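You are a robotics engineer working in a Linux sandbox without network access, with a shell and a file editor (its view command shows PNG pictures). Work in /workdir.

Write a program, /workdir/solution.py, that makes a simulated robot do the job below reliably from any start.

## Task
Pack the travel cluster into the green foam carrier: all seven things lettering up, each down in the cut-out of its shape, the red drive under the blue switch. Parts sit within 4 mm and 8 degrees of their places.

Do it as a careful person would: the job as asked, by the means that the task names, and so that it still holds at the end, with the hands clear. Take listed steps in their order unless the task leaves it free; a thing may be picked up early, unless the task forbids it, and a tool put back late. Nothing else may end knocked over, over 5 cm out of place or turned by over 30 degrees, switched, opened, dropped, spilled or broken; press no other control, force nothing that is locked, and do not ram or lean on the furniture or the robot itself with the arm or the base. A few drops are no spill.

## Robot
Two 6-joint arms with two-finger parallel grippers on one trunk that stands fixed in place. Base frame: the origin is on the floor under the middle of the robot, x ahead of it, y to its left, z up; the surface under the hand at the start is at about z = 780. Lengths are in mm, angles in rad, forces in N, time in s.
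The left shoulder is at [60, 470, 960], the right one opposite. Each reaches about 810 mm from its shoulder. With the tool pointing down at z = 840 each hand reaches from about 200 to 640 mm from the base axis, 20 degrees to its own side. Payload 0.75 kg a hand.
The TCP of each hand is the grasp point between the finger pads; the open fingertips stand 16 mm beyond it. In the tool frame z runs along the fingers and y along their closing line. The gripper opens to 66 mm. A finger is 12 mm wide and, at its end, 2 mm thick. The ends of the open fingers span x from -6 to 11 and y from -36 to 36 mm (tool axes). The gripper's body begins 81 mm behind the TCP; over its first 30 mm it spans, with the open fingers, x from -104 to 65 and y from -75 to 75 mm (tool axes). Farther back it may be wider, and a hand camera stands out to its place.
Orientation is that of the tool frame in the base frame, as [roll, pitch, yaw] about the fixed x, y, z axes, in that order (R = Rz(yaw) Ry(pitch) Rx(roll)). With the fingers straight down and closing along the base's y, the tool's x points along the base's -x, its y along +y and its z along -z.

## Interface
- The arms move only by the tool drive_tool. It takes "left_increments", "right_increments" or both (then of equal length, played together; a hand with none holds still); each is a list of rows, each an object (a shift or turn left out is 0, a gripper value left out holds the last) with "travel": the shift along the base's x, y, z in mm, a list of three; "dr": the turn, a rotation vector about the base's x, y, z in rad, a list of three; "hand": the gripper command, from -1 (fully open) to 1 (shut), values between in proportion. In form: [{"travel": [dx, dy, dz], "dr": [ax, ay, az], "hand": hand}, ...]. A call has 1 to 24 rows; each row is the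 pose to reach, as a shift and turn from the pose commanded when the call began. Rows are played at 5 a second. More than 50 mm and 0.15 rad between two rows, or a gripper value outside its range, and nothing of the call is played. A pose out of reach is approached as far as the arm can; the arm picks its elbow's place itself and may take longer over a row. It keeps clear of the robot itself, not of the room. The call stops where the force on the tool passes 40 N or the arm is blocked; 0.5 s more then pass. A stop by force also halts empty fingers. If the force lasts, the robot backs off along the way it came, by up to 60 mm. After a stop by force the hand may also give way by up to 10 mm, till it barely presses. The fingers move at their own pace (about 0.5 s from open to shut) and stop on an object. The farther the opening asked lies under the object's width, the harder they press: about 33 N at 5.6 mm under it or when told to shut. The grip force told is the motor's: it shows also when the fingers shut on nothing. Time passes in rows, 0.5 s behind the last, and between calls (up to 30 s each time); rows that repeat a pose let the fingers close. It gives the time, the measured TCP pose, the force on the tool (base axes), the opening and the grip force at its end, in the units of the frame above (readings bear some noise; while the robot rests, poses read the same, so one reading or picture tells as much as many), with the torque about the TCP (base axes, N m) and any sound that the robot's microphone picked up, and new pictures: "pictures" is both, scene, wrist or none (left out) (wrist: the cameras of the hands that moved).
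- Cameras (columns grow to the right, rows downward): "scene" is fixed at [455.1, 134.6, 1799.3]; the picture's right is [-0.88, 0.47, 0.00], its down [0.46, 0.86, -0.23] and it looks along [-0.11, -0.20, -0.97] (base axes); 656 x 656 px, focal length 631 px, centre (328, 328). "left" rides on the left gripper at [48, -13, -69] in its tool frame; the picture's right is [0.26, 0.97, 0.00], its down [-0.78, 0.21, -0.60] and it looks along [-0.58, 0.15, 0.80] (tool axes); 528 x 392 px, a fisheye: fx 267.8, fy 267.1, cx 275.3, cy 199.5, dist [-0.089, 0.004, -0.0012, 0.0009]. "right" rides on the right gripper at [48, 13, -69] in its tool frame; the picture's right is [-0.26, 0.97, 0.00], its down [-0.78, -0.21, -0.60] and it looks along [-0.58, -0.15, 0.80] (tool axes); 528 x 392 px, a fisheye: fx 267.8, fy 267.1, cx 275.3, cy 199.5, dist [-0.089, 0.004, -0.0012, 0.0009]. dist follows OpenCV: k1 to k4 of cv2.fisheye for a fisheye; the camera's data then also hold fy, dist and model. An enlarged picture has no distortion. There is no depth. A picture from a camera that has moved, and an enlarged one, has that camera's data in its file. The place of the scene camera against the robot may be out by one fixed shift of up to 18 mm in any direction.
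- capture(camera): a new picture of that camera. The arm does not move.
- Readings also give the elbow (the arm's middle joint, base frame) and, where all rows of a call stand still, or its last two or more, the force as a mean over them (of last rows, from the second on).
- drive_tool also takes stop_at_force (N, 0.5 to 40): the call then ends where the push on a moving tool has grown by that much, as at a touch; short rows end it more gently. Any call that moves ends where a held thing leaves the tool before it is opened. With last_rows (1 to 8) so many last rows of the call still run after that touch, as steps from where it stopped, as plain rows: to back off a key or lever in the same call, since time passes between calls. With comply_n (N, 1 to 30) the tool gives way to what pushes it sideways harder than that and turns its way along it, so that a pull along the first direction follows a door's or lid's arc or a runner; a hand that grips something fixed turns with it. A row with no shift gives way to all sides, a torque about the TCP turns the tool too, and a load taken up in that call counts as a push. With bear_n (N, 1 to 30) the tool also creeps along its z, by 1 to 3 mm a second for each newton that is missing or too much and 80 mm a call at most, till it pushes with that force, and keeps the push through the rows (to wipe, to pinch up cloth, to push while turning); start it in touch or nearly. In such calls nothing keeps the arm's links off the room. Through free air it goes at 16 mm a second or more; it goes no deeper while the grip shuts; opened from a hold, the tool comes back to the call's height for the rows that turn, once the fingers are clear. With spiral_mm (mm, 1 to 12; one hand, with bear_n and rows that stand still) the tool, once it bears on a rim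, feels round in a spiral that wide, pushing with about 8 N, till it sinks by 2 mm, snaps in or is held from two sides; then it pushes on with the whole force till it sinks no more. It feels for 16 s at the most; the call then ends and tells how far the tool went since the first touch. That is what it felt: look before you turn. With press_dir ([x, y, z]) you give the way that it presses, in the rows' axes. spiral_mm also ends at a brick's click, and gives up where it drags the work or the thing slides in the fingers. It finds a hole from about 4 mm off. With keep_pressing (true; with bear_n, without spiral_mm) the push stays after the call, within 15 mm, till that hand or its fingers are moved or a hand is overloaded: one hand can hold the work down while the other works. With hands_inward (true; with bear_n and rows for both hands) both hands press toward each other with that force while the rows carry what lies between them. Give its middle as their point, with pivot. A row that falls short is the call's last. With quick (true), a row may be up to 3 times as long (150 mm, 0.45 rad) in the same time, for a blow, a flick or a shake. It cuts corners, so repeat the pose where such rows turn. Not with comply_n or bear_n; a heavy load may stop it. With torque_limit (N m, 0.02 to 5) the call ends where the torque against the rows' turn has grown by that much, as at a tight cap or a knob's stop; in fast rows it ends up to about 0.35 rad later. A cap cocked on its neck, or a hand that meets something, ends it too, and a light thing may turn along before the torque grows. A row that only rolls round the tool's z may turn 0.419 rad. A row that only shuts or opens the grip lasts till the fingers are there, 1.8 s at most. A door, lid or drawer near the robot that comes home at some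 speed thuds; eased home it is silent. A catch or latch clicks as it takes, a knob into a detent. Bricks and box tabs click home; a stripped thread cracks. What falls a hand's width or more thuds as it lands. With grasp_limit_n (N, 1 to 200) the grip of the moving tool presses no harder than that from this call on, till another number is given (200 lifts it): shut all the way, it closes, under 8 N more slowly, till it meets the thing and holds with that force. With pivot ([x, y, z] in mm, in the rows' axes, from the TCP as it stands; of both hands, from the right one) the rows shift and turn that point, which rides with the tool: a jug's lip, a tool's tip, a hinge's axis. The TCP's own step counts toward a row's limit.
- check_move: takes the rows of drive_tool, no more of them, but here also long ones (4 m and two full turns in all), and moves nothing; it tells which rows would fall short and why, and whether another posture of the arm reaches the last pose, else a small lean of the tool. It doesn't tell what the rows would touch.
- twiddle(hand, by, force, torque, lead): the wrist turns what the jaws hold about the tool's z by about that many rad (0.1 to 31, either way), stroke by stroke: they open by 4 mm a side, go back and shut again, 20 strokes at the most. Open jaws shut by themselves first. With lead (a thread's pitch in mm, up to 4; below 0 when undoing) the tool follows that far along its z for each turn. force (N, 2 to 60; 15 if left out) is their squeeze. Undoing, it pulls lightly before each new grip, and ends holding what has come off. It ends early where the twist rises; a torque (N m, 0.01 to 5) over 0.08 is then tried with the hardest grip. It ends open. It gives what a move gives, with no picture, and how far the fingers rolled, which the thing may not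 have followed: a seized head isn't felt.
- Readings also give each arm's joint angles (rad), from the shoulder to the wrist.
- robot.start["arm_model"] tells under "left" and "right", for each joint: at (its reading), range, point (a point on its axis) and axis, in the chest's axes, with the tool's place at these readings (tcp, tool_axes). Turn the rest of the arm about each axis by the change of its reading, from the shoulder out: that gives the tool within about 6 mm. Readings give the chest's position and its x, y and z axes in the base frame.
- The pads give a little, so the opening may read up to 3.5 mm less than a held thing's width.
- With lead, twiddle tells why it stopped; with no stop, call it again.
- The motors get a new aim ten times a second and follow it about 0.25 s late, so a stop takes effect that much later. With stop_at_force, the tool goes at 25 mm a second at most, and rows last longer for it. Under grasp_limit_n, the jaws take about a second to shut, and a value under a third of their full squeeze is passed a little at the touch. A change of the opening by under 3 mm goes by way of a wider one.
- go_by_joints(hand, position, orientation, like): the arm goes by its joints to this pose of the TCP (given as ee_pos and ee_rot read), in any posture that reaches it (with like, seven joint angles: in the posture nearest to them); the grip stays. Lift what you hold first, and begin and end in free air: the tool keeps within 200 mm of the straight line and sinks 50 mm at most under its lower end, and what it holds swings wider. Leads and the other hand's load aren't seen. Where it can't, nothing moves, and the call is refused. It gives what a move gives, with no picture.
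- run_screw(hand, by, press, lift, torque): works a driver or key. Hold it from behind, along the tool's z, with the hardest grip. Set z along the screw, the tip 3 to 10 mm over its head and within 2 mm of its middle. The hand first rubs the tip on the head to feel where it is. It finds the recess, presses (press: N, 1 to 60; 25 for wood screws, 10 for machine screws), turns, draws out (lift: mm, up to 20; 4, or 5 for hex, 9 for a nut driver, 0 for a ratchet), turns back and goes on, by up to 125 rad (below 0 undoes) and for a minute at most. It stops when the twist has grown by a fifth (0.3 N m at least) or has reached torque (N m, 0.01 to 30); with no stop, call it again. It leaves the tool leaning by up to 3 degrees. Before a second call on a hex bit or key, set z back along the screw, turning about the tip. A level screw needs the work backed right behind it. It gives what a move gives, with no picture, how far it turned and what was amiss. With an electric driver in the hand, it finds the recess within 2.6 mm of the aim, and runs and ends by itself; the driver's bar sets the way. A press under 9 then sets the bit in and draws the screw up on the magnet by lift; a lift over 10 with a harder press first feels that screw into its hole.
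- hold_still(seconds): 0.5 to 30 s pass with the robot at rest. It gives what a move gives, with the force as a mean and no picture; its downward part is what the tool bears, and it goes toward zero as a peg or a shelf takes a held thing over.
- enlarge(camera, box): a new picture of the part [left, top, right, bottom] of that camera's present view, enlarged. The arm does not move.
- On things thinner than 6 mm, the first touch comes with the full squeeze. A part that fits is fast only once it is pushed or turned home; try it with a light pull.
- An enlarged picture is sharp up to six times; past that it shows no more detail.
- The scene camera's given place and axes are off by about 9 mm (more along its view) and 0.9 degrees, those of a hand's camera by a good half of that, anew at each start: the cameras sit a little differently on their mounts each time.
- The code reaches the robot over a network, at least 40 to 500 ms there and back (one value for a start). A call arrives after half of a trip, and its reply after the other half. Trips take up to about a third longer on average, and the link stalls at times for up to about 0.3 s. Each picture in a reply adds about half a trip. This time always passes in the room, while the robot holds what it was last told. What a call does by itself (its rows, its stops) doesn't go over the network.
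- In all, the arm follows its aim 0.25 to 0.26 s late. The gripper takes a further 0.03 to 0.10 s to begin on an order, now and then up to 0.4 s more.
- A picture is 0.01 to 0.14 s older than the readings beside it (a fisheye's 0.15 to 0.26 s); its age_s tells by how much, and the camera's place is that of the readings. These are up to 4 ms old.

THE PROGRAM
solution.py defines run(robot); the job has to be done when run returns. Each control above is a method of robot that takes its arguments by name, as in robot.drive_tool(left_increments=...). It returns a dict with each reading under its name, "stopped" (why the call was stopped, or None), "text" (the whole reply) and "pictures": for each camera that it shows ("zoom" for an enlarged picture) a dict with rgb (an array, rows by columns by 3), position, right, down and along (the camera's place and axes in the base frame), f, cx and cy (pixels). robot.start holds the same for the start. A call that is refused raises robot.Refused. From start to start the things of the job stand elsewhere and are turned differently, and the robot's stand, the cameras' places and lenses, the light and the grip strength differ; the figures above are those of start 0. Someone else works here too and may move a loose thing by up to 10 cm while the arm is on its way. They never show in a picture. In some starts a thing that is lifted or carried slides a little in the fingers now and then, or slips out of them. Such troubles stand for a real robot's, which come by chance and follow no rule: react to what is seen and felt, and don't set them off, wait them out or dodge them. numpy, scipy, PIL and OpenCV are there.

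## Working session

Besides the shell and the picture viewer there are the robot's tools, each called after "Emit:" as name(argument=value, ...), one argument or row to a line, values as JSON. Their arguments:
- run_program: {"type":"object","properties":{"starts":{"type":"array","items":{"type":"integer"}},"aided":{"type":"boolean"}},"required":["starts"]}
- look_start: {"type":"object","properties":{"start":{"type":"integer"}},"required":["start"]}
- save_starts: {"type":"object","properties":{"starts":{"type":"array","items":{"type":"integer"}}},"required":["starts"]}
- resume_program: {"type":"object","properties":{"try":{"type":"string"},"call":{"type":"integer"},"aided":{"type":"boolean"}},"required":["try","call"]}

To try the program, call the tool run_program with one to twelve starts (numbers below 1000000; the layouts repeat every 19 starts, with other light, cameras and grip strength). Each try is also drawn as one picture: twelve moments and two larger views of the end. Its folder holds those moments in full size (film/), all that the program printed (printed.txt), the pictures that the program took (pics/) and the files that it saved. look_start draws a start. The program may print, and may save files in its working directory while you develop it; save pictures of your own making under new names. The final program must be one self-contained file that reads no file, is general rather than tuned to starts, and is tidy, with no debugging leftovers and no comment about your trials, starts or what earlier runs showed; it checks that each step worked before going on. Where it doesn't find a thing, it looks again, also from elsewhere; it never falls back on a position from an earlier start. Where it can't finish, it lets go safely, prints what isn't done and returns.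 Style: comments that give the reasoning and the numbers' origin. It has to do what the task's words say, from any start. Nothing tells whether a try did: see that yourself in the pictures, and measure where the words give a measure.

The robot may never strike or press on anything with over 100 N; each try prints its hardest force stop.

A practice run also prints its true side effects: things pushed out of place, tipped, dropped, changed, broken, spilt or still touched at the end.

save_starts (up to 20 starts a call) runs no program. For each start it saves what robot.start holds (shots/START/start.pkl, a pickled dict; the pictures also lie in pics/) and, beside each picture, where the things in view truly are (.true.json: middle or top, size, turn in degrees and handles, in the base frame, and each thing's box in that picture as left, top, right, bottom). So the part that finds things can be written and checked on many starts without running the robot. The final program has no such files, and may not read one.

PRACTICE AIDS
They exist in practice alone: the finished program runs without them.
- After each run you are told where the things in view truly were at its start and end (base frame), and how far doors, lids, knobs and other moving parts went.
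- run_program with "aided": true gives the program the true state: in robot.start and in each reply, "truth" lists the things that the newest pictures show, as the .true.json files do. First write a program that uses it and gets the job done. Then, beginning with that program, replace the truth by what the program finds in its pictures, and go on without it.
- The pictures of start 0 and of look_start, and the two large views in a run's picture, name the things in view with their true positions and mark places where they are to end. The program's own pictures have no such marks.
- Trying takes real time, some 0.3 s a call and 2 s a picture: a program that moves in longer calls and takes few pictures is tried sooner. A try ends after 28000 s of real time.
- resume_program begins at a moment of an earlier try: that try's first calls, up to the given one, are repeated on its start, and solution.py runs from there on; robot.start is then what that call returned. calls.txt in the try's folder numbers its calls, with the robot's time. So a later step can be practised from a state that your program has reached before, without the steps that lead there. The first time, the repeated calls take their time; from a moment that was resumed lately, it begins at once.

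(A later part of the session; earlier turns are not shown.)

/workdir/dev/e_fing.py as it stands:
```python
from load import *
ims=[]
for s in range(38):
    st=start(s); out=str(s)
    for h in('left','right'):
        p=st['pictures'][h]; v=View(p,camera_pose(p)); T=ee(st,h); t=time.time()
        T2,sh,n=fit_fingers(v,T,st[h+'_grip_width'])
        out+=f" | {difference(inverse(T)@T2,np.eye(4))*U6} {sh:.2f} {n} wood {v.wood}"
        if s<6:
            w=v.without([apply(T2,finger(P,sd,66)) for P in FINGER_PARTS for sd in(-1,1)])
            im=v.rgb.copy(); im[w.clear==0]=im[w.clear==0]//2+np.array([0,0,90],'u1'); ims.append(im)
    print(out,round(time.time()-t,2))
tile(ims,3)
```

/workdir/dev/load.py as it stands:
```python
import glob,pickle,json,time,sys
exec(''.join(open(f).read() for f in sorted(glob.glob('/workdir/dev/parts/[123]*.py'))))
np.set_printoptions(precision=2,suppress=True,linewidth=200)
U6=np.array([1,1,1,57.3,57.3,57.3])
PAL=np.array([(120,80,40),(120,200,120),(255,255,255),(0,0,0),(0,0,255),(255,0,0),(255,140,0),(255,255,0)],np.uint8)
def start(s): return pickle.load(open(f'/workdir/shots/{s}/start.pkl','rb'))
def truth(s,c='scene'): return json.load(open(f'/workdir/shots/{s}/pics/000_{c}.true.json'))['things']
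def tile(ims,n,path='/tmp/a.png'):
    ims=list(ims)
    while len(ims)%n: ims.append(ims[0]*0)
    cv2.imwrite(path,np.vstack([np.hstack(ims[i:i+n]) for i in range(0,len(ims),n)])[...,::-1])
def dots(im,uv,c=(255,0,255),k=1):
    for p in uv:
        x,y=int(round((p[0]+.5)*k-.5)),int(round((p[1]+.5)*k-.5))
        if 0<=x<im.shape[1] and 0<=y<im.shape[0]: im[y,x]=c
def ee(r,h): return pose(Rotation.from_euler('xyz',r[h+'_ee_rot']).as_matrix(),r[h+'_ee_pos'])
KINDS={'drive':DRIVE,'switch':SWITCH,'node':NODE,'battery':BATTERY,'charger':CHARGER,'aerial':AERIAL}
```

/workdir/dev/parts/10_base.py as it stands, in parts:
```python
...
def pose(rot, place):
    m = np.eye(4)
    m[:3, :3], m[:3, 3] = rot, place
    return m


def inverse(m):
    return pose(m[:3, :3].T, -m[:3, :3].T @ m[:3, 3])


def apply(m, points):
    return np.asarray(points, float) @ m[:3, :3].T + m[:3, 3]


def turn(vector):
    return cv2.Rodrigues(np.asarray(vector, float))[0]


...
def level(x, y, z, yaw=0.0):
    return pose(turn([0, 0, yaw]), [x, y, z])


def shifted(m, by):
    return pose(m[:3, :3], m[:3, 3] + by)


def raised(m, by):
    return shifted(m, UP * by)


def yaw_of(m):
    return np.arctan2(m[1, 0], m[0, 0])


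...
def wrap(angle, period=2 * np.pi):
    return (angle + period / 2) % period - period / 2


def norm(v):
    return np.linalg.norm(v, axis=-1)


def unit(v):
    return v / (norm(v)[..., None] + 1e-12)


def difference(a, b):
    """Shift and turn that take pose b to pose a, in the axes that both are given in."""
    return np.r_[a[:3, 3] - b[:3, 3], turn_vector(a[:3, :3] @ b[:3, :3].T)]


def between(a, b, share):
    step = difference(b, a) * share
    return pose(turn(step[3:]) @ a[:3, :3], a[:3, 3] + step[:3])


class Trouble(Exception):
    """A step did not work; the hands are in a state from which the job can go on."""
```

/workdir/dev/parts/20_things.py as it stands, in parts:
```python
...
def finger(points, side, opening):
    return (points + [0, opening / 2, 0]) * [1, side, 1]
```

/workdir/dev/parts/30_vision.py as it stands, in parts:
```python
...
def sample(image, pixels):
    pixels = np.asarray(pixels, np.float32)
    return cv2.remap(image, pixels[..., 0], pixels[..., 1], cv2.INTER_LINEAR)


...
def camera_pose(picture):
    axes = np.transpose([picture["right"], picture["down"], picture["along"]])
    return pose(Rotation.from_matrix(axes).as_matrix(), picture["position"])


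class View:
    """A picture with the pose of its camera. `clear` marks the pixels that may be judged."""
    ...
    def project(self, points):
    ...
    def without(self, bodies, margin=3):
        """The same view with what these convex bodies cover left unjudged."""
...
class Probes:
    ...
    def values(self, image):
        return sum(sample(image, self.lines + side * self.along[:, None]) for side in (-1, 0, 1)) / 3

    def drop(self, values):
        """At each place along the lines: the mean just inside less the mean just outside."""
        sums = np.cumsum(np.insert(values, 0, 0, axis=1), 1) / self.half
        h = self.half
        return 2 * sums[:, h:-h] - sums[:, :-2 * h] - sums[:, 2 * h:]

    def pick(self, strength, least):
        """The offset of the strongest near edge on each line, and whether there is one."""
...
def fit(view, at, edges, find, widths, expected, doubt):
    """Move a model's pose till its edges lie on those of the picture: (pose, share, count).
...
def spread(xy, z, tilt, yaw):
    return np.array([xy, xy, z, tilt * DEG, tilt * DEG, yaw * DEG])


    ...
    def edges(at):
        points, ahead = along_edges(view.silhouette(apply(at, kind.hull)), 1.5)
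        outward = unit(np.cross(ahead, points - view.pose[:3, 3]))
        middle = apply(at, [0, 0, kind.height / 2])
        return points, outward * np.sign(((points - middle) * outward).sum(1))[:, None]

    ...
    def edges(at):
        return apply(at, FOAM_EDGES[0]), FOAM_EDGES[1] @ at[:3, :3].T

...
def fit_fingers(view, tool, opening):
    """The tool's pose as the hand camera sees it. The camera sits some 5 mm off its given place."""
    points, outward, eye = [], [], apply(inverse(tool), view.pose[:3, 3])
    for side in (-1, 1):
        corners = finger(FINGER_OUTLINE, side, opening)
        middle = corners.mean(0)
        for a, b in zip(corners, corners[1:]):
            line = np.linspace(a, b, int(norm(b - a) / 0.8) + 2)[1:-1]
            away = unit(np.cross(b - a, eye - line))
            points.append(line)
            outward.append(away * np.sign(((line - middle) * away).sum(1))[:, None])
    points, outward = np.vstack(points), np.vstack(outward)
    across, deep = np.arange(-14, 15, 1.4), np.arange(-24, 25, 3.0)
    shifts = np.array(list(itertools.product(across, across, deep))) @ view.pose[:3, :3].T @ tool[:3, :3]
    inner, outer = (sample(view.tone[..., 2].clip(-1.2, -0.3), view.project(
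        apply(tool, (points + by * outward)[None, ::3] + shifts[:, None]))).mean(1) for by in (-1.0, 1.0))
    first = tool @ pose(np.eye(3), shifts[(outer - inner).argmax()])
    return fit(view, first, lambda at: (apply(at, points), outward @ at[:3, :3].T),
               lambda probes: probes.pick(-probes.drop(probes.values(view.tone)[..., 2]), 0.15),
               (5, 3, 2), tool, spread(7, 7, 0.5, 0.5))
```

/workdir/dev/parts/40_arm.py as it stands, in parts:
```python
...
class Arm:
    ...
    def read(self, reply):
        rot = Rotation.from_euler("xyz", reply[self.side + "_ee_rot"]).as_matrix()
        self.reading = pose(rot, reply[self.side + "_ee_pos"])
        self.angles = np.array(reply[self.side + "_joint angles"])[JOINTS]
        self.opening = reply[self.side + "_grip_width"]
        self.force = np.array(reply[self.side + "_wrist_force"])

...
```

View /tmp/a.png

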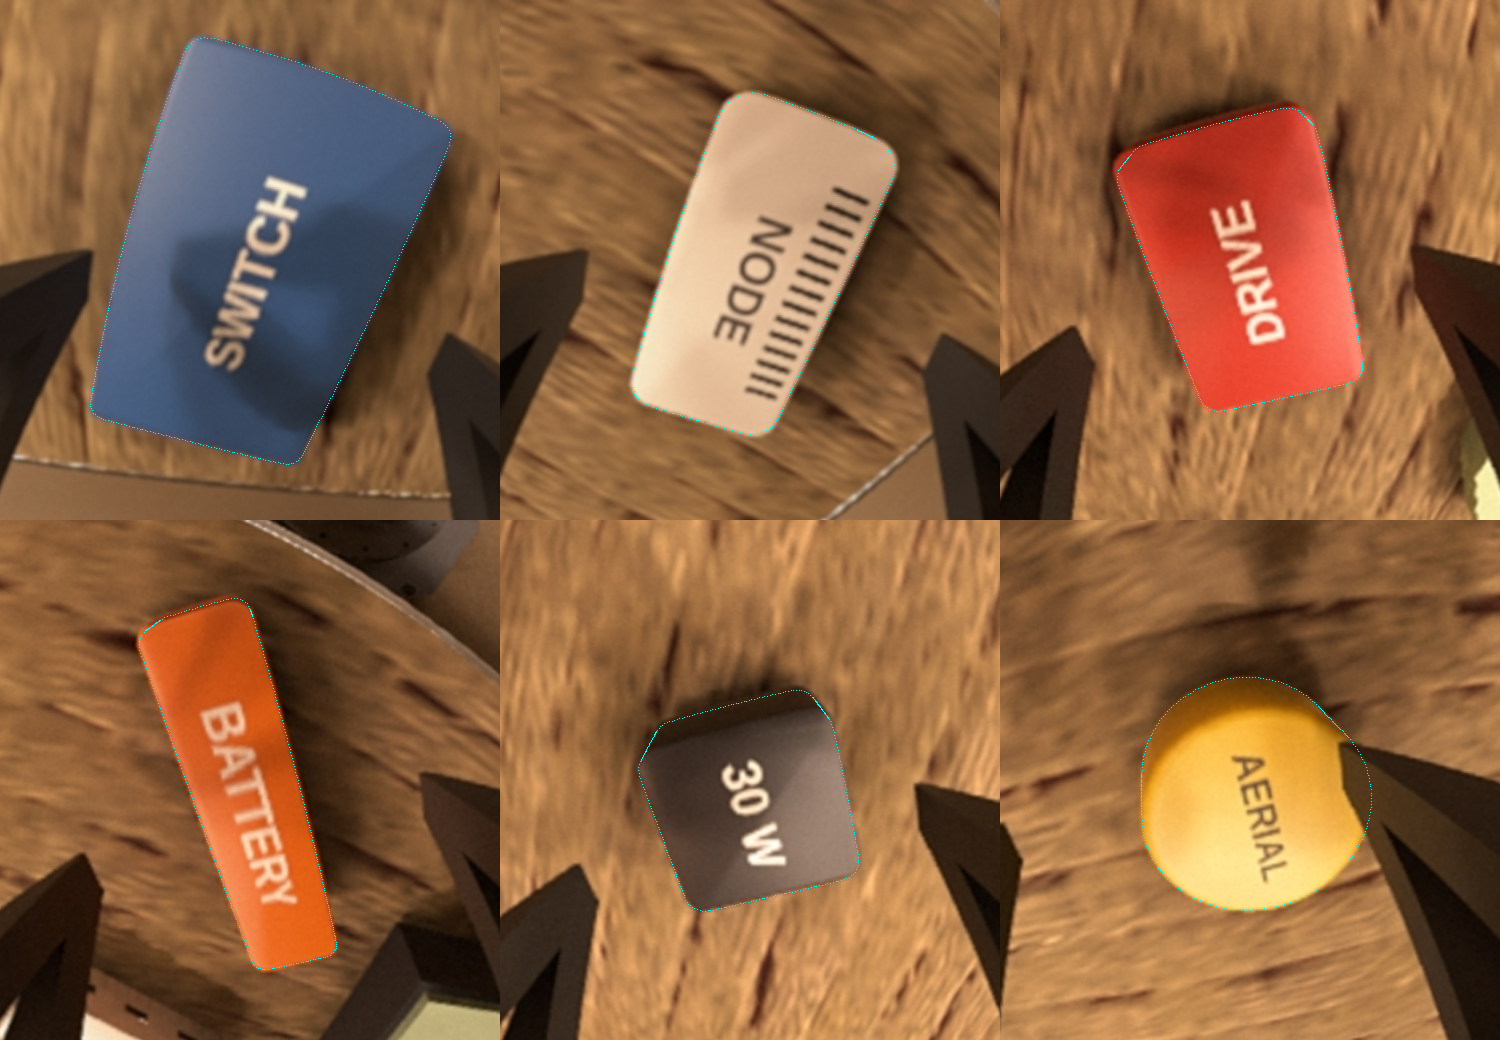

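```bash
cd /workdir/dev; python3 - <<'E'
from load import *
ims=[]
for s,h in [(0,'left'),(9,'left'),(3,'right'),(31,'left'),(21,'right'),(34,'right')]:
    st=start(s); p=st['pictures'][h]; v=View(p,camera_pose(p)); T=ee(st,h)
    T2,sh,n=fit_fingers(v,T,66)
    im=cv2.resize(((v.rgb/255.)**.6*255).astype('u1'),None,fx=2,fy=2,interpolation=cv2.INTER_CUBIC)
    for sd in(-1,1):
        c=finger(FINGER_OUTLINE,sd,66)
        for a,b in zip(c,c[1:]): dots(im,v.project(apply(T2,np.linspace(a,b,60))),(0,255,255),2)
    ims.append(im[180:700,130:930])
tile(ims,2)
E
```

```text
(no output)
```

View /tmp/a.png

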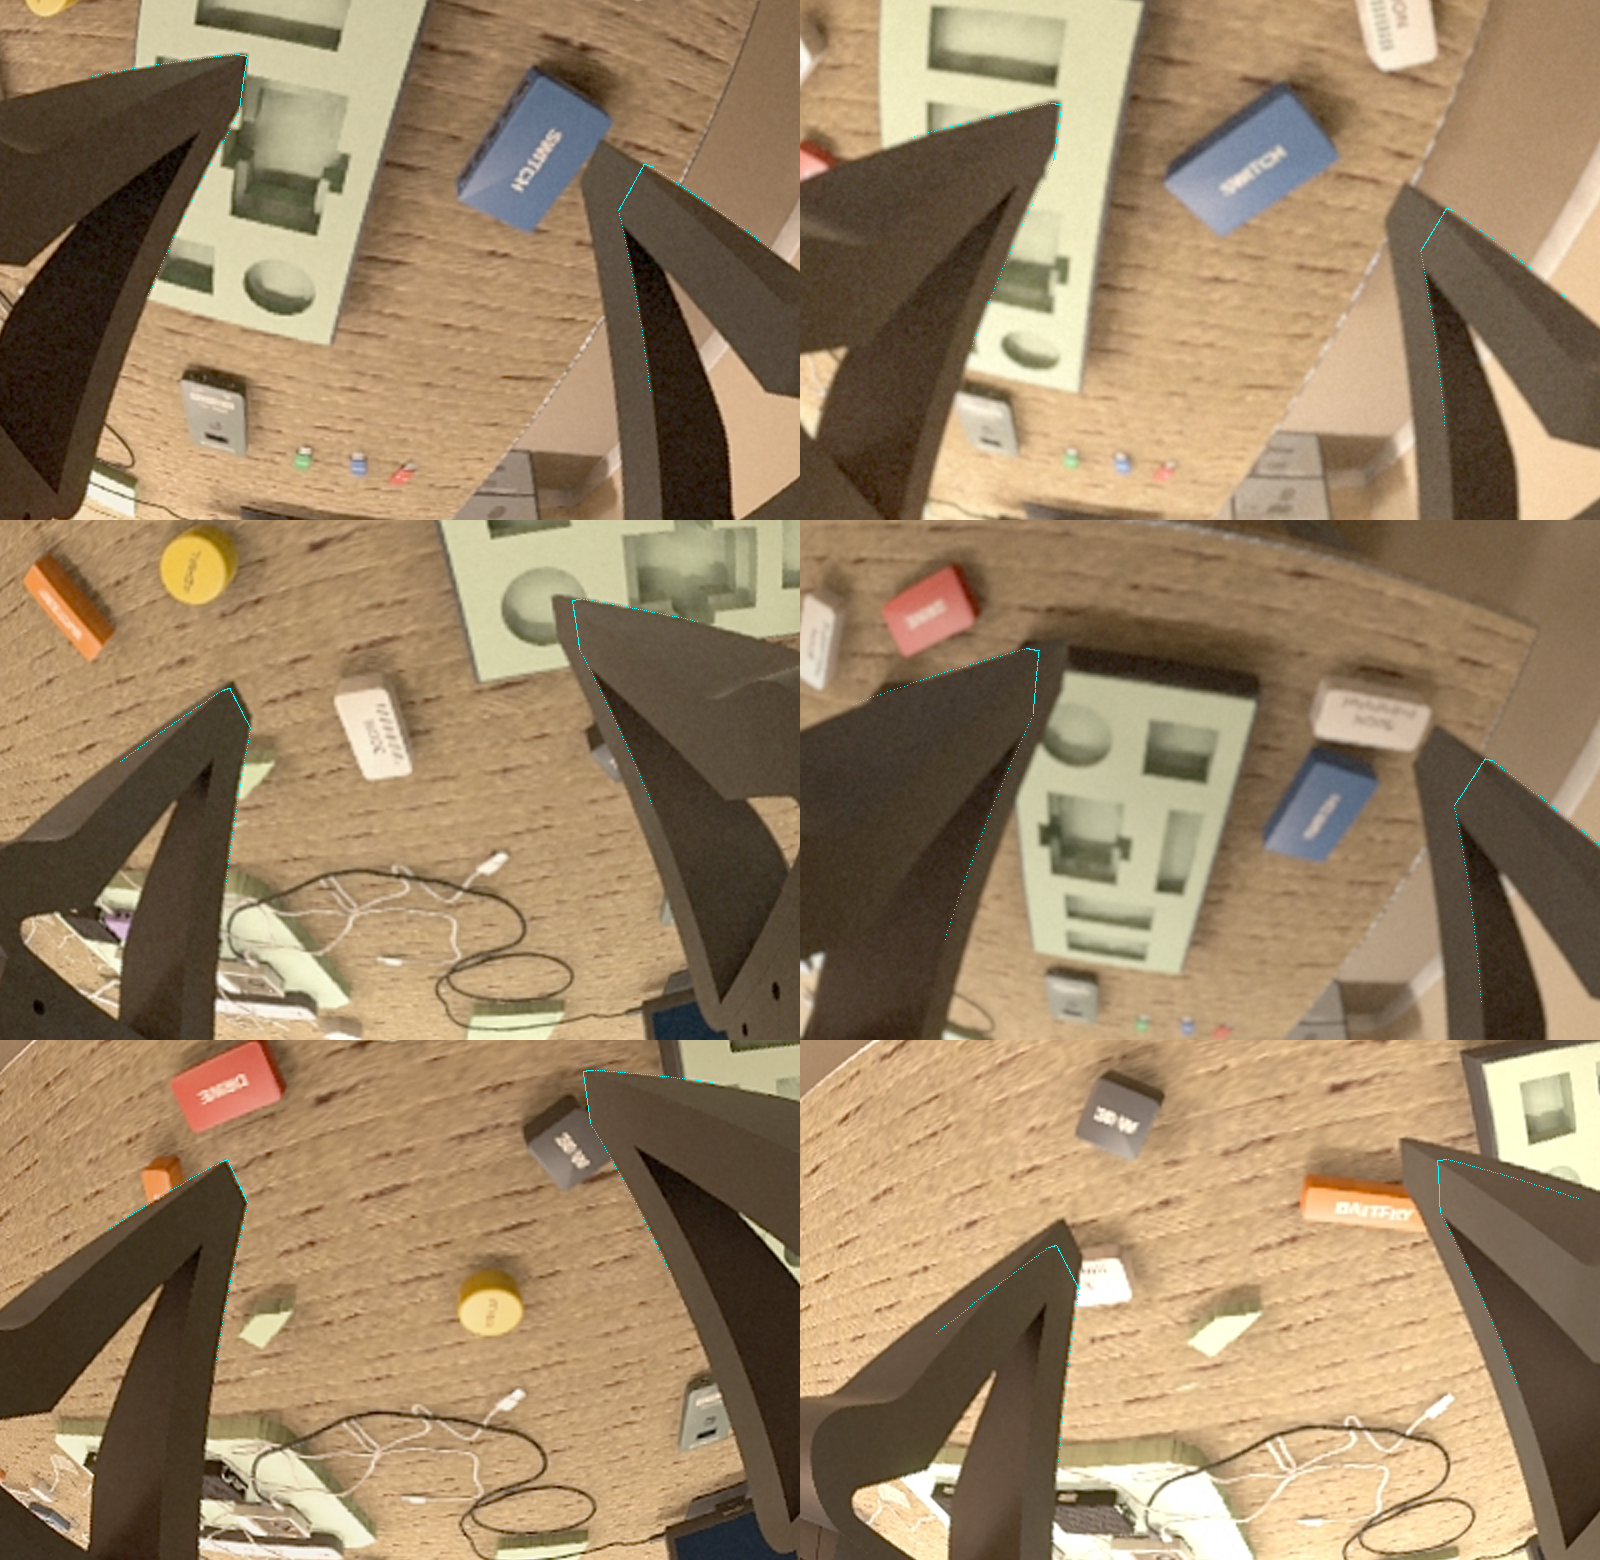

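```bash
cd /workdir/dev; python3 - <<'E'
s=open('parts/30_vision.py').read()
a=s.index("    inner, outer = (sample(view.tone"); 
s=s[:a]+'''    # Light, capped a little under the wood's, shows the outline but hardly the finger's own edges.
    bright = np.minimum(np.exp(2 * view.tone[..., 2]), 0.7)
    inner, outer = (sample(bright, view.project(apply(tool, (points + by * outward)[::3] + shifts[:, None])))
                    for by in (-1.2, 1.2))
    fits = [fit(view, tool @ pose(np.eye(3), shift), lambda at: (apply(at, points), outward @ at[:3, :3].T),
                lambda probes: probes.pick(-probes.drop(probes.values(bright)), 0.1),
                (5, 3, 2), tool, spread(7, 7, 0.5, 0.5))
            for shift in shifts[np.argsort((inner - outer).mean(1))[:4]]]
    return max(fits, key=lambda result: result[2])
'''
s=s.replace("line = np.linspace(a, b, int(norm(b - a) / 0.8) + 2)[1:-1]","line = np.linspace(a, b, int(min(norm(b - a) / 0.4, 30)) + 2)[1:-1]")
open('parts/30_vision.py','w').write(s)
E
python3 e_fing.py | sed 's/wood \[[^]]*\]//g' | cut -c1-140;python3 e_thing.py | grep fing
```

```text
0 | [ 3.1  -0.93  0.76  0.03  0.09  0.14] 1.00 178  | [-2.18 -0.28  0.9  -0.13 -0.07 -0.18] 0.95 169  0.22
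1 | [ 2.07 -0.7  -1.18  0.22 -0.02 -0.17] 1.00 178  | [-5.65 -0.65  1.24 -0.07 -0.14 -0.11] 0.95 169  0.21
2 | [ 1.77 -1.75 -4.58 -0.16 -0.1   0.53] 0.97 173  | [ 5.65  2.45 -1.22 -0.11  0.21  0.02] 0.96 170  0.19
3 | [-3.49  4.68 -0.3  -0.17 -0.01  0.37] 0.98 174  | [ 0.35 -3.02  1.58  0.07 -0.07  0.01] 0.48 85  0.2
4 | [-5.1   4.86  0.96 -0.14 -0.16  0.03] 0.82 146  | [ 2.4  -0.4  -4.34 -0.04  0.08  0.29] 0.93 166  0.2
5 | [ 7.45 -2.85 -4.31  0.02 -0.1  -0.3 ] 0.95 169  | [ 3.77 -1.38 -8.84  0.37 -0.14 -0.17] 0.96 170  0.19
6 | [-1.77  5.4  10.48 -0.16  0.1   0.03] 0.97 173  | [  0.29  -0.47 -10.82   0.01   0.02   0.04] 0.87 154  0.2
7 | [-3.08  6.21  0.86  0.24 -0.14 -0.3 ] 0.97 172  | [ 6.22 -0.01  1.01 -0.07  0.16  0.08] 0.98 174  0.19
8 | [ 3.96 -5.02 -9.58  0.2  -0.12  0.15] 1.00 178  | [-9.13  3.28  0.84 -0.04  0.2  -0.06] 0.97 172  0.18
9 | [-3.4   1.21 -0.94  0.18  0.18 -0.12] 1.00 178  | [-1.16  0.07  6.72  0.    0.33  0.01] 0.80 142  0.2
10 | [ 2.37  1.98 -1.95  0.03  0.34 -0.07] 0.93 165  | [-4.11 -4.89  1.5   0.13  0.27  0.04] 0.93 165  0.2
11 | [  4.9   -1.01 -10.91   0.11   0.06  -0.06] 0.86 153  | [ 3.15  2.19 -0.54 -0.09 -0.19  0.07] 0.52 93  0.18
12 | [ 8.5  -0.52 -5.18  0.01  0.03  0.13] 0.98 175  | [ 1.18  1.71 -1.44  0.24  0.09 -0.38] 0.88 156  0.2
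13 | [ 4.89 -1.8  -0.59  0.06  0.14 -0.17] 0.97 173  | [ 4.64  2.02  1.87 -0.16  0.03  0.16] 1.00 178  0.2
14 | [-2.73 -6.09  7.21  0.01  0.09  0.12] 0.94 168  | [-4.03 -1.47  4.9  -0.14  0.09  0.1 ] 0.93 165  0.19
15 | [ 0.18 -6.85  9.04  0.06  0.13  0.12] 0.96 171  | [-2.25  3.49  3.69 -0.44 -0.05  0.51] 0.98 174  0.22
16 | [ 3.91  2.55  4.12  0.2  -0.17  0.05] 0.98 174  | [ 2.6  -1.35  5.7  -0.02  0.34 -0.17] 0.94 167  0.19
17 | [ 2.24 -1.03  4.97  0.13 -0.02  0.3 ] 0.87 154  | [-5.41  0.47  7.48 -0.25  0.08  0.07] 0.94 168  0.2
18 | [-7.32 -2.96  3.99  0.41  0.02 -0.41] 0.85 152  | [ 1.39  4.4  -2.25  0.26  0.07 -0.66] 0.97 172  0.21
19 | [-1.72  2.42  4.29 -0.36 -0.09 -0.02] 0.93 165  | [ 1.41 -0.19  2.32 -0.14 -0.02 -0.  ] 0.88 157  0.2
20 | [-3.21 -3.44  6.07  0.09 -0.19  0.3 ] 1.00 178  | [-3.27  1.9  13.26  0.1   0.18 -0.42] 0.98 174  0.2
21 | [-1.91 -4.09 -1.4   0.17  0.15 -0.08] 1.00 178  | [10.29  0.92  2.51  0.03  0.33  0.12] 0.79 141  0.19
22 | [ 3.43  0.02  4.37 -0.26 -0.08  0.36] 1.00 178  | [-7.07  6.25  6.87 -0.35 -0.04  0.45] 0.95 169  0.23
23 | [ 1.73  0.05  3.19  0.33  0.17 -0.05] 0.92 163  | [ 1.57 -0.55 -1.8  -0.15  0.16 -0.09] 0.95 169  0.19
24 | [-1.96 -2.14 -0.36  0.15 -0.    0.05] 0.90 161  | [-1.32 -0.23 -5.31 -0.28  0.    0.46] 0.93 165  0.18
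25 | [-0.18 -2.65  0.92  0.42 -0.03 -0.35] 0.94 167  | [-3.41 -0.4   6.11  0.05 -0.02 -0.04] 0.84 150  0.19
26 | [-2.48 -0.21 10.67  0.15  0.28 -0.03] 0.94 167  | [-5.31 -2.19  3.11  0.09  0.12 -0.01] 0.90 161  0.19
27 | [ 1.6  -0.6   1.59  0.28  0.02 -0.57] 0.96 171  | [ 5.81  0.27 -7.54  0.14 -0.19 -0.37] 0.94 168  0.2
28 | [-5.1   4.23  3.58 -0.19  0.18  0.12] 1.00 178  | [ 3.78 -5.21  7.6   0.14  0.02 -0.02] 0.97 172  0.2
29 | [ 2.32 -1.73 -4.13 -0.08  0.08 -0.02] 0.89 159  | [-3.82  1.06  4.62 -0.22  0.04  0.26] 0.88 156  0.2
30 | [-6.   -2.16 13.28 -0.06  0.04 -0.09] 0.94 168  | [-3.43 -1.1   0.91  0.29 -0.17 -0.26] 1.00 178  0.19
31 | [ -3.02   5.28 -10.2    0.28   0.09  -0.3 ] 0.88 157  | [-1.03 -0.2  13.05 -0.12  0.11  0.01] 0.97 172  0.18
32 | [-3.48  3.74  3.81  0.45  0.06 -0.33] 0.97 173  | [ 1.79 -3.84  3.6  -0.29  0.26  0.26] 0.99 177  0.18
33 | [ 3.26  2.57  4.73 -0.27  0.14  0.51] 0.93 165  | [ 5.44  2.98 -0.16 -0.18  0.07  0.23] 0.97 173  0.2
34 | [-5.51 -3.04 12.41  0.38  0.16 -0.25] 0.84 150  | [-2.59  5.03 -5.16 -0.44  0.11  0.73] 0.61 109  0.2
35 | [-6.53  0.24  7.2   0.13 -0.05 -0.17] 0.98 175  | [-1.72 -2.11  4.87  0.    0.05 -0.29] 0.98 175  0.21
36 | [ 5.3  -0.46  0.13 -0.04 -0.2   0.23] 0.78 139  | [-2.63  2.64 -0.57 -0.15  0.05 -0.15] 0.97 172  0.2
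37 | [-2.81 -2.46 11.02 -0.02 -0.07  0.09] 0.92 164  | [ 0.41  2.51 -3.36  0.12  0.31  0.02] 1.00 178  0.19
left fingers [ 0.79 -0.98 -0.69  0.4   0.02 -0.25] 1.0
left fingers [ 1.56 -0.63 -0.97  0.28 -0.03 -0.17] 0.98
right fingers [-5.94 -0.42  1.39 -0.13 -0.09 -0.14] 1.0
right fingers [-5.71 -0.77  1.04 -0.   -0.2  -0.21] 0.9
right fingers [-6.02 -0.37  1.57 -0.09 -0.15 -0.12] 1.0
right fingers [-5.76 -0.63  1.31 -0.08 -0.19 -0.14] 1.0
```

```bash
cd /workdir/dev; python3 - <<'E'
s=open('parts/30_vision.py').read()
s=s.replace("probes.pick(-probes.drop(probes.values(bright)), 0.1)","probes.pick(-probes.drop(probes.values(view.tone)[..., 2]), 0.15)")
open('parts/30_vision.py','w').write(s)
E
python3 e_fing.py | sed 's/wood \[[^]]*\]//g' | awk '{print}' | grep -E '^(3|6|11|17|21|31|34|36) ' | cut -c1-140
python3 - <<'E'
from load import *
m=start(0)['arm_model']['left']
for k in m: print(k,np.array(m[k]))
for s in range(38):
    st=start(s); p=st['pictures']['scene']; print(s,p['position'],p['along'],p['f'],p['rgb'].shape,st['left_ee_pos'],st['right_ee_pos'],np.array(st['arm_model']['left']['point'][1]),st['chest position'])
E
```

```text
3 | [-3.51  4.68 -0.21 -0.15 -0.01  0.37] 0.98 174  | [ 0.19 -2.89  1.32 -0.02  0.17  0.26] 0.83 148  0.2
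6 | [-1.77  5.43 10.54 -0.15  0.12  0.06] 0.98 175  | [  0.29  -0.47 -10.84   0.02   0.01   0.04] 0.89 159  0.19
11 | [  4.88  -0.99 -10.86   0.08   0.07  -0.05] 0.87 155  | [ 2.9   2.39 -0.8  -0.19  0.06  0.56] 0.85 151  0.18
17 | [ 2.23 -0.99  5.23  0.14  0.13  0.33] 0.95 169  | [-5.39  0.47  7.47 -0.25  0.06  0.07] 0.97 173  0.19
21 | [-1.91 -4.09 -1.4   0.17  0.15 -0.07] 1.00 178  | [10.29  0.92  2.51  0.04  0.31  0.11] 0.81 144  0.2
31 | [-3.25  5.39 -9.38  0.26  0.08 -0.33] 0.83 147  | [-1.02 -0.2  13.07 -0.11  0.09 -0.  ] 0.97 173  0.19
34 | [-5.66 -3.11 12.8   0.37  0.15 -0.26] 0.75 134  | [-2.64  5.1  -5.22 -0.43  0.18  0.97] 0.81 145  0.18
36 | [ 5.28 -0.44  0.18 -0.04 -0.23  0.23] 0.79 140  | [-2.63  2.64 -0.58 -0.15  0.04 -0.15] 0.97 173  0.19
at [ 0.74  0.25  0.    1.43 -0.    1.48  0.73]
range [[-3.05  3.05]
 [-1.82  1.22]
 [ 0.    0.  ]
 [ 0.03  3.11]
 [-3.05  3.05]
 [-1.83  2.2 ]
 [-3.05  3.05]]
point [[ 60.  470.  -48. ]
 [ 60.  470.    0. ]
 [ 60.  470.    0. ]
 [156.6 382.1 276.6]
 [303.6 248.2 255.6]
 [377.2 181.2 245.2]
 [376.  182.4 140.4]]
axis [[ 0.    0.   -1.  ]
 [ 0.67  0.74  0.  ]
 [ 0.    0.    0.  ]
 [ 0.67  0.74  0.  ]
 [-0.74  0.67  0.1 ]
 [ 0.67  0.74  0.  ]
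 [ 0.01 -0.01  1.  ]]
slides [False False False False False False False]
tcp [375.  183.4  45.5]
tool_axes [[-1.    0.    0.01]
 [ 0.    1.    0.01]
 [-0.01  0.01 -1.  ]]
0 [ 455.1  134.6 1799.3] [-0.11 -0.2  -0.97] 631.3 (656, 656, 3) [375.1, 183.3, 1005.3] [334.4, -110.0, 1004.7] [ 60. 470.   0.] [-0.0, -0.0, 960.0]
1 [ 676.8   58.  1795.6] [-0.3  -0.11 -0.95] 580.9 (656, 656, 3) [315.1, 160.3, 1083.1] [320.2, -149.0, 1044.8] [ 60. 470.   0.] [0.1, -0.0, 960.0]
2 [ 241.4 -292.  1753.9] [ 0.14  0.36 -0.92] 651.7 (656, 656, 3) [313.3, 164.0, 1082.0] [278.7, -72.2, 1055.6] [ 60. 470.   0.] [0.0, 0.0, 960.0]
3 [ 452.7  -45.6 1816.3] [-0.08 -0.01 -1.  ] 587.0 (656, 656, 3) [281.4, 62.9, 1060.5] [358.0, -213.8, 1021.3] [ 60. 470.   0.] [-0.0, -0.0, 960.2]
4 [ 671.7 -263.6 1786.2] [-0.33  0.25 -0.91] 588.3 (656, 656, 3) [311.4, 167.2, 1046.5] [329.7, -124.4, 1005.5] [ 60. 470.   0.] [-0.1, -0.1, 960.1]
5 [ 354.3   58.6 1828.9] [-0.04 -0.03 -1.  ] 640.5 (656, 656, 3) [337.1, 104.3, 1035.8] [376.9, -177.3, 1005.1] [ 60. 470.   0.] [0.1, -0.1, 960.2]
6 [ 646.5  281.5 2143.3] [-0.24 -0.17 -0.95] 901.2 (656, 656, 3) [328.0, 298.6, 1134.7] [349.7, -42.7, 1003.8] [ 60. 470.   0.] [0.0, 0.1, 960.0]
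7 [ 577.2   35.2 1813.1] [-0.24 -0.05 -0.97] 611.0 (656, 656, 3) [325.2, 135.3, 1004.8] [364.6, -202.9, 1005.7] [ 60. 470.   0.] [0.0, -0.1, 960.0]
8 [ 530.6  214.3 2099.5] [-0.11 -0.18 -0.98] 901.2 (656, 656, 3) [363.8, 205.2, 1048.0] [273.5, -92.7, 1080.5] [ 60. 470.   0.] [-0.5, -0.1, 960.1]
9 [ 492.1 -270.7 1783.6] [-0.16  0.18 -0.97] 639.6 (656, 656, 3) [329.0, 128.1, 1004.9] [326.2, -134.1, 1005.2] [ 60. 470.   0.] [-0.2, -0.1, 960.1]
10 [ 799.3  -82.7 2099.7] [-0.37  0.1  -0.92] 787.7 (656, 656, 3) [297.5, 191.1, 1115.8] [345.3, -70.2, 1026.3] [ 60. 470.   0.] [0.1, -0.3, 960.2]
11 [ 490.3   96.4 1829.7] [-0.09 -0.25 -0.96] 792.5 (656, 656, 3) [287.7, 14.2, 1041.3] [344.5, -344.6, 1055.2] [ 60. 470.   0.] [0.1, -0.1, 959.9]
12 [ 452.9   32.6 1803.1] [ 0.05 -0.01 -1.  ] 586.1 (656, 656, 3) [258.1, 130.1, 1100.5] [269.1, -104.2, 1060.4] [ 60. 470.   0.] [0.1, -0.0, 960.0]
13 [ 346.6 -254.  1804.7] [-0.01  0.25 -0.97] 580.5 (656, 656, 3) [319.9, 149.8, 1060.1] [328.7, -127.6, 1000.5] [ 60. 470.   0.] [-0.1, -0.2, 960.0]
14 [ 585.1  -57.7 1835.2] [-0.13 -0.01 -0.99] 539.2 (656, 656, 3) [284.9, 44.3, 1051.4] [289.1, -203.8, 1113.8] [ 60. 470.   0.] [0.0, -0.0, 959.9]
15 [ 780.  -343.  2126.4] [-0.31  0.15 -0.94] 901.2 (656, 656, 3) [351.8, 6.3, 997.6] [320.1, -269.0, 1093.3] [ 60. 470.   0.] [-0.0, -0.1, 960.1]
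16 [ 521.6 -204.3 1798.5] [-0.14  0.19 -0.97] 627.5 (656, 656, 3) [343.1, 81.3, 1028.4] [291.9, -199.5, 1103.6] [ 60. 470.   0.] [-0.0, 0.0, 960.1]
17 [ 623.7 -118.3 1809.4] [-0.2   0.15 -0.97] 582.1 (656, 656, 3) [366.2, 201.1, 1005.2] [342.4, -83.3, 1004.1] [ 60. 470.   0.] [0.1, 0.0, 960.0]
18 [ 604.8   21.3 1837.1] [-0.25 -0.08 -0.97] 571.2 (656, 656, 3) [281.8, 61.3, 1054.3] [300.4, -185.6, 1076.2] [ 60. 470.   0.] [0.0, 0.1, 959.8]
19 [ 718.6 -283.6 2096.4] [-0.29  0.18 -0.94] 886.2 (656, 656, 3) [264.5, 117.9, 1086.2] [260.5, -123.8, 1079.9] [ 60. 470.   0.] [0.0, 0.1, 960.0]
20 [ 673.   -70.  1801.7] [-0.3   0.04 -0.95] 544.8 (656, 656, 3) [309.3, 171.7, 1110.8] [377.3, -178.3, 1004.9] [ 60. 470.   0.] [0.1, 0.1, 959.9]
21 [ 499.2   49.1 1798.5] [-0.2  -0.04 -0.98] 664.0 (656, 656, 3) [303.4, 182.1, 1123.7] [337.3, -100.1, 1031.6] [ 60. 470.   0.] [0.1, 0.0, 959.8]
22 [ 708.8 -137.7 1760.9] [-0.38  0.06 -0.92] 613.3 (656, 656, 3) [267.5, 109.6, 1080.1] [349.4, -227.9, 1028.7] [ 60. 470.   0.] [-0.0, 0.1, 959.9]
23 [ 625.6   54.9 1840.4] [-0.24 -0.05 -0.97] 554.1 (656, 656, 3) [319.4, 150.8, 1033.0] [321.7, -144.6, 1005.4] [ 60. 470.   0.] [0.1, -0.1, 959.9]
24 [ 704.8  114.7 1757.8] [-0.4  -0.09 -0.91] 618.5 (656, 656, 3) [269.2, 105.5, 1072.8] [314.6, -160.0, 1101.0] [ 60. 470.   0.] [0.1, -0.0, 960.0]
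25 [ 672.1  113.  1793. ] [-0.34 -0.05 -0.94] 635.6 (656, 656, 3) [287.9, 206.2, 1124.8] [349.4, -47.4, 1026.4] [ 60. 470.   0.] [-0.1, 0.0, 960.2]
26 [ 582.3  -32.8 1815.5] [-0.19  0.02 -0.98] 598.3 (656, 656, 3) [328.4, 127.9, 1004.8] [261.6, -123.2, 1074.3] [ 60. 470.   0.] [0.1, 0.0, 960.0]
27 [ 657.8  -81.7 1728.8] [-0.33  0.1  -0.94] 677.2 (656, 656, 3) [311.9, 166.8, 1076.1] [325.7, -135.6, 1051.4] [ 60. 470.   0.] [-0.1, 0.1, 959.9]
28 [ 649.3   52.3 1751.4] [-0.32 -0.17 -0.93] 712.2 (656, 656, 3) [325.5, 137.7, 1027.9] [306.4, -176.1, 1086.4] [ 60. 470.   0.] [0.0, 0.1, 960.0]
29 [ 618.5  150.5 1793.8] [-0.3  -0.13 -0.95] 574.8 (656, 656, 3) [363.7, 205.0, 1041.8] [330.4, -123.1, 1000.3] [ 60. 470.   0.] [-0.1, -0.1, 960.1]
30 [ 483.4  -64.1 1859.2] [-0.13 -0.   -0.99] 531.6 (656, 656, 3) [349.1, 44.6, 1003.9] [318.6, -270.2, 1134.1] [ 60. 470.   0.] [-0.2, -0.0, 959.9]
31 [ 595.5   69.3 1791.4] [-0.2  -0.07 -0.98] 657.8 (656, 656, 3) [319.9, 148.6, 1037.5] [336.8, -102.5, 1033.2] [ 60. 470.   0.] [-0.0, 0.0, 959.9]
32 [ 577.7  188.4 1777.2] [-0.25 -0.15 -0.96] 571.4 (656, 656, 3) [315.6, 159.1, 1092.9] [339.4, -94.7, 999.9] [ 60. 470.   0.] [0.1, -0.1, 960.0]
33 [ 617.3 -317.8 1791.8] [-0.2   0.25 -0.95] 617.5 (656, 656, 3) [348.3, 52.7, 1004.2] [358.9, -212.3, 1030.3] [ 60. 470.   0.] [0.1, -0.0, 959.9]
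34 [ 598.4   55.1 2191.3] [-0.19 -0.18 -0.96] 901.2 (656, 656, 3) [348.9, 45.3, 998.1] [344.3, -344.5, 1040.4] [ 60. 470.   0.] [-0.1, -0.1, 959.9]
35 [ 458.2  -87.  1817.4] [-0.08  0.04 -1.  ] 574.1 (656, 656, 3) [277.4, 80.6, 1069.6] [315.7, -157.6, 1065.3] [ 60. 470.   0.] [-0.1, -0.2, 960.2]
36 [ 754.4  -13.8 1798.7] [-0.3   0.06 -0.95] 572.4 (656, 656, 3) [309.5, 171.7, 1060.0] [324.2, -138.8, 1005.4] [ 60. 470.   0.] [-0.0, -0.0, 960.0]
37 [ 717.8  -20.3 1809.9] [-0.36 -0.06 -0.93] 587.4 (656, 656, 3) [279.8, 70.1, 1062.7] [352.3, -223.3, 1062.2] [ 60. 470.   0.] [0.1, 0.0, 959.8]
```

```bash
cd /workdir/dev; cat > parts/40_arm.py <<'E'


# ---------------------------------------------------------------- the arms

JOINTS = [0, 1, 3, 4, 5, 6]      # the third of the seven readings is no joint on these arms
FULL_OPENING = 66.0
# A joint that breaks loose from its friction slips on by about twice this (rad), so smaller
# corrections are not worth making.
SLIP = np.array([1.0, 2.0, 2.0, 3.0, 3.0, 3.0]) * 1e-3


def heading_of(m):
    """The way along the ground that the hand's camera faces."""
    return np.arctan2(-m[..., 0, 1], m[..., 1, 1])


class Chain:
    """The arm's kinematics, from the model that the robot gives."""

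    def __init__(self, model, chest):
        self.at = np.array(model["at"])[JOINTS]
        self.limits = np.array(model["range"])[JOINTS]
        self.points = apply(chest, np.array(model["point"])[JOINTS])
        self.axes = unit(np.array(model["axis"])[JOINTS] @ chest[:3, :3].T)
        axes = Rotation.from_matrix(np.transpose(model["tool_axes"])).as_matrix()
        self.tool = chest @ pose(axes, model["tcp"])
        self.shoulder = self.points[1]
        self.hand_length = norm(self.tool[:3, 3] - self.points[4])
        self.span = norm(self.points[2] - self.shoulder) + norm(self.points[4] - self.points[2])

    def forward(self, angles):
        """The tool's pose and its Jacobian."""
        m, axes, points = np.eye(4), [], []
        for axis, point, by in zip(self.axes, self.points, angles - self.at):
            axes.append(m[:3, :3] @ axis)
            points.append(apply(m, point))
            rot = turn(axis * by)
            m = m @ pose(rot, point - rot @ point)
        m = m @ self.tool
        return m, np.vstack([np.cross(axes, m[:3, 3] - points).T, np.transpose(axes)])

    def solve(self, target, angles):
        """Joint angles near the given ones that reach the pose, or None."""
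        if norm(self.wrist(target)) > self.span - 2:
            return None
        for _ in range(30):
            now, jacobian = self.forward(angles)
            miss = difference(target, now)
            if norm(miss * [1, 1, 1, 300, 300, 300]) < 0.01:
                inside = (angles > self.limits[:, 0] + 0.02) & (angles < self.limits[:, 1] - 0.02)
                return angles if inside.all() else None
            step = np.linalg.lstsq(jacobian, miss, rcond=None)[0]
            angles = angles + step * min(1, 0.3 / np.abs(step).max())
        return None

    def wrist(self, m):
        """The wrist's middle for tool pose(s) m, from the shoulder."""
        return m[..., :3, 3] - self.hand_length * m[..., :3, 2] - self.shoulder

    def bearing(self, m):
        wrist = self.wrist(m)
        return np.arctan2(wrist[..., 1], wrist[..., 0])

    def roll(self, m):
        """How far the hand is turned from having its camera face away from the shoulder."""
        return wrap(heading_of(m) - self.bearing(m))

    def path(self, angles, target, step):
        """Joint angles along the straight way to a pose, easing in and out, or None."""
        begin = self.forward(angles)[0]
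        # The hand's roll has an end stop, so its turn about the vertical may go the long way round.
        spin = wrap(self.bearing(target) - self.bearing(begin)) + self.roll(target) - self.roll(begin)
        leans = [pose(turn([0, 0, -heading_of(m)]) @ m[:3, :3], m[:3, 3]) for m in (begin, target)]
        rest = difference(leans[1], leans[0])
        count = max(norm(rest[:3]) / step, (abs(spin) + norm(rest[3:])) / min(0.11, step / 100))
        even = np.linspace(0, 1, int(count * 1.25) + 2)[1:]
        out = []
        for share in even - 0.04 * np.sin(2 * np.pi * even):
            m = between(leans[0], leans[1], share)
            angles = self.solve(pose(turn([0, 0, heading_of(begin) + spin * share]) @ m[:3, :3], m[:3, 3]), angles)
            if angles is None:
                return None
            out.append(angles)
        return out

    def play(self, angles):
        """How far each joint's aim has to lead it before it moves (rad, measured with slow ramps).

        The shoulder's friction grows with the weight on it, so with the arm's stretch."""
        stretch = norm(self.wrist(self.forward(angles)[0])[:2])
        return np.array([3.0, 2.3 + 0.029 * stretch, 4.5, 3.5, 3.5, 3.0]) * 1e-3


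class Arm:
    """One arm. Its methods take and give true poses of the tool in the room."""

    def __init__(self, robot, side):
        self.robot, self.side = robot, side
        start = robot.start
        chest = pose(np.transpose(start["chest axes"]), start["chest position"])
        self.chain = Chain(start["arm_model"][side], chest)
        self.lag = np.zeros(6)            # how far each joint's aim is ahead of the joint
        self.height_error = 0.0           # true height less read height
        self.turn_error = np.zeros(3)     # the same for the turn, in axes that swing with the arm
        self.wood, self.mount_share = None, 0.0
        self.read(start)
        self.mount = inverse(self.reading) @ camera_pose(start["pictures"][side])
        self.given_mount = self.mount
        self.first_view = self.view(start, empty=True)

    def read(self, reply):
        self.angles = np.array(reply[self.side + "_joint angles"])[JOINTS]
        self.reading = self.chain.forward(self.angles)[0]
        self.opening = reply[self.side + "_grip_width"]

    def swing(self, m):
        return turn([0, 0, self.chain.bearing(m)])

    @property
    def pose(self):
        error = turn(self.swing(self.reading) @ self.turn_error)
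        return raised(pose(error @ self.reading[:3, :3], self.reading[:3, 3]), self.height_error)

    def as_read(self, m):
        return raised(pose(turn(self.swing(m) @ self.turn_error).T @ m[:3, :3], m[:3, 3]), -self.height_error)

    def correct(self, seen, height, yaw=None):
        """Learn the tool's true lean and height from a level thing just seen; gives its true pose."""
        in_tool = inverse(self.pose) @ seen
        true = level(0, 0, height, yaw_of(seen) if yaw is None else yaw) @ inverse(in_tool)
        self.height_error = true[2, 3] - self.reading[2, 3]
        self.turn_error = self.swing(self.reading).T @ difference(true, self.reading)[3:]
        return self.pose @ in_tool

    def drive(self, aims, opening=None, **options):
        """Send the joints' aims one after the other, as rows of drive_tool."""
        aim = self.angles + self.lag
        poses = [self.chain.forward(aim)[0]]
        for aim in aims:
            last, new = poses[-1], self.chain.forward(aim)[0]
            step = difference(new, last)
            count = int(max(norm(step[:3]) / 49, norm(step[3:]) / 0.147)) + 1    # a row's limits
            poses += [between(last, new, (i + 1) / count) for i in range(count)]
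        hand = {} if opening is None else {"hand": float(np.clip(1 - 2 * opening / FULL_OPENING, -1, 1))}
        for first in range(0, len(poses) - 1, 24):
            steps = [difference(m, poses[first]) for m in poses[first + 1:first + 25]]
            rows = [{"travel": step[:3].tolist(), "dr": step[3:].tolist(), **hand} for step in steps]
            reply = self.robot.drive_tool(**{self.side + "_increments": rows}, **options)
            self.read(reply)
            if reply["stopped"]:
                self.lag = np.zeros(6)    # after a stop the robot aims at about where it stands
                raise Stopped(f"the {self.side} arm was stopped: {reply['stopped']}")
        self.lag = aim - self.angles
        return reply

    def go(self, *targets, step=35.0, opening=None, touching=False):
        """Move straight through poses. Each joint's aim leads it by its play, in the way it moves."""
        path = [self.angles]
        for target in targets:
            part = self.chain.path(path[-1], self.as_read(target), step)
            if part is None:
                raise Trouble(f"the {self.side} arm does not reach along this way")
            path += part
        lead, run, aims = np.clip(self.lag / self.chain.play(self.angles), -1, 1), np.zeros(6), []
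        for before, angles in zip(path, path[1:]):
            lead = np.clip(lead + (angles - before) / SLIP, -1, 1)
            run = np.where(run * (angles - before) > 0, run, 0) + angles - before
            aims.append(angles + lead * self.chain.play(angles))
        self.drive(aims, opening)
        if not touching:
            # In free air no joint trails its aim by more than its play, and one that has just slid
            # some way trails by just that. This keeps errors of the reckoning from adding up.
            play = self.chain.play(self.angles)
            self.lag = np.where(np.abs(run) > 0.025, lead * play, np.clip(self.lag, -play, play))

    def miss(self, target):
        """What is left to go to a pose: the shift of the fingertips, and the turn."""
        tips = pose(np.eye(3), [0, 0, FINGERTIP])
        return difference(target @ tips, self.pose @ tips)

    def settle(self, target, tolerance, tries=4):
        """Step toward a pose till it is met within the tolerance (3 in mm, 3 in rad)."""
        for _ in range(tries):
            if (np.abs(self.miss(target)) < tolerance).all():
                break
            self.go(target, step=8.0)

    def grip(self, opening, **options):
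        self.drive([self.angles + self.lag] * 2, opening, **options)

    def look(self, empty=False):
        """A picture of the hand camera. It is up to 0.26 s old, so the arm stands still first."""
        return self.view(self.drive([self.angles + self.lag], pictures="wrist"), empty)

    def view(self, reply, empty):
        """The reply's picture less the fingers. Empty fingers also show where the camera sits."""
        view = View(reply["pictures"][self.side], self.pose @ self.mount, self.wood)
        self.wood = view.wood
        if empty and self.mount_share < 0.9:
            tool, share, _ = fit_fingers(view, view.pose @ inverse(self.given_mount), self.opening)
            if share > max(0.6, self.mount_share):
                self.mount, self.mount_share = inverse(tool) @ view.pose, share
                view.pose = self.pose @ self.mount
        return view.without([apply(self.pose, finger(part, side, self.opening))
                             for part in FINGER_PARTS for side in (-1, 1)])
E
cat >> parts/10_base.py <<'E'


class Stopped(Trouble):
    """The robot ended a move early, for a force or a block."""
E
cat > t_servo.py <<'E'
def down(x,y,z,yaw,pitch=0): return pose(turn([0,0,yaw])@turn([0,-pitch,0])@np.diag([-1.,1,-1]),[x,y,z])
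def run(robot):
    np.set_printoptions(precision=1,suppress=True,linewidth=200)
    a=Arm(robot,'left'); rng=np.random.default_rng(0); U=np.array([1,1,1,57.3,57.3,57.3])
    for p in [(350,250,860,.3,0),(450,100,860,-1,0),(480,70,860,-2,0),(580,110,860,-.6,.4),(560,90,860,2.2,-.4)]:
        T=down(*p); a.go(raised(T,50)); print('hover',a.miss(raised(T,50))*U); a.go(T,step=12); print('go',a.miss(T)*U)
        for k in range(4):
            o=''
            for i in range(3):
                a.go(T,step=8); o+=str(a.miss(T)*U)
            print('   ',o)
            T=shifted(T,np.r_[rng.normal(0,2.5,2),0]) if k<2 else raised(T,-10)
        a.go(raised(T,60))
E
cat parts/[1234]*.py t_servo.py > ../solution.py
```

```text
(no output)
```

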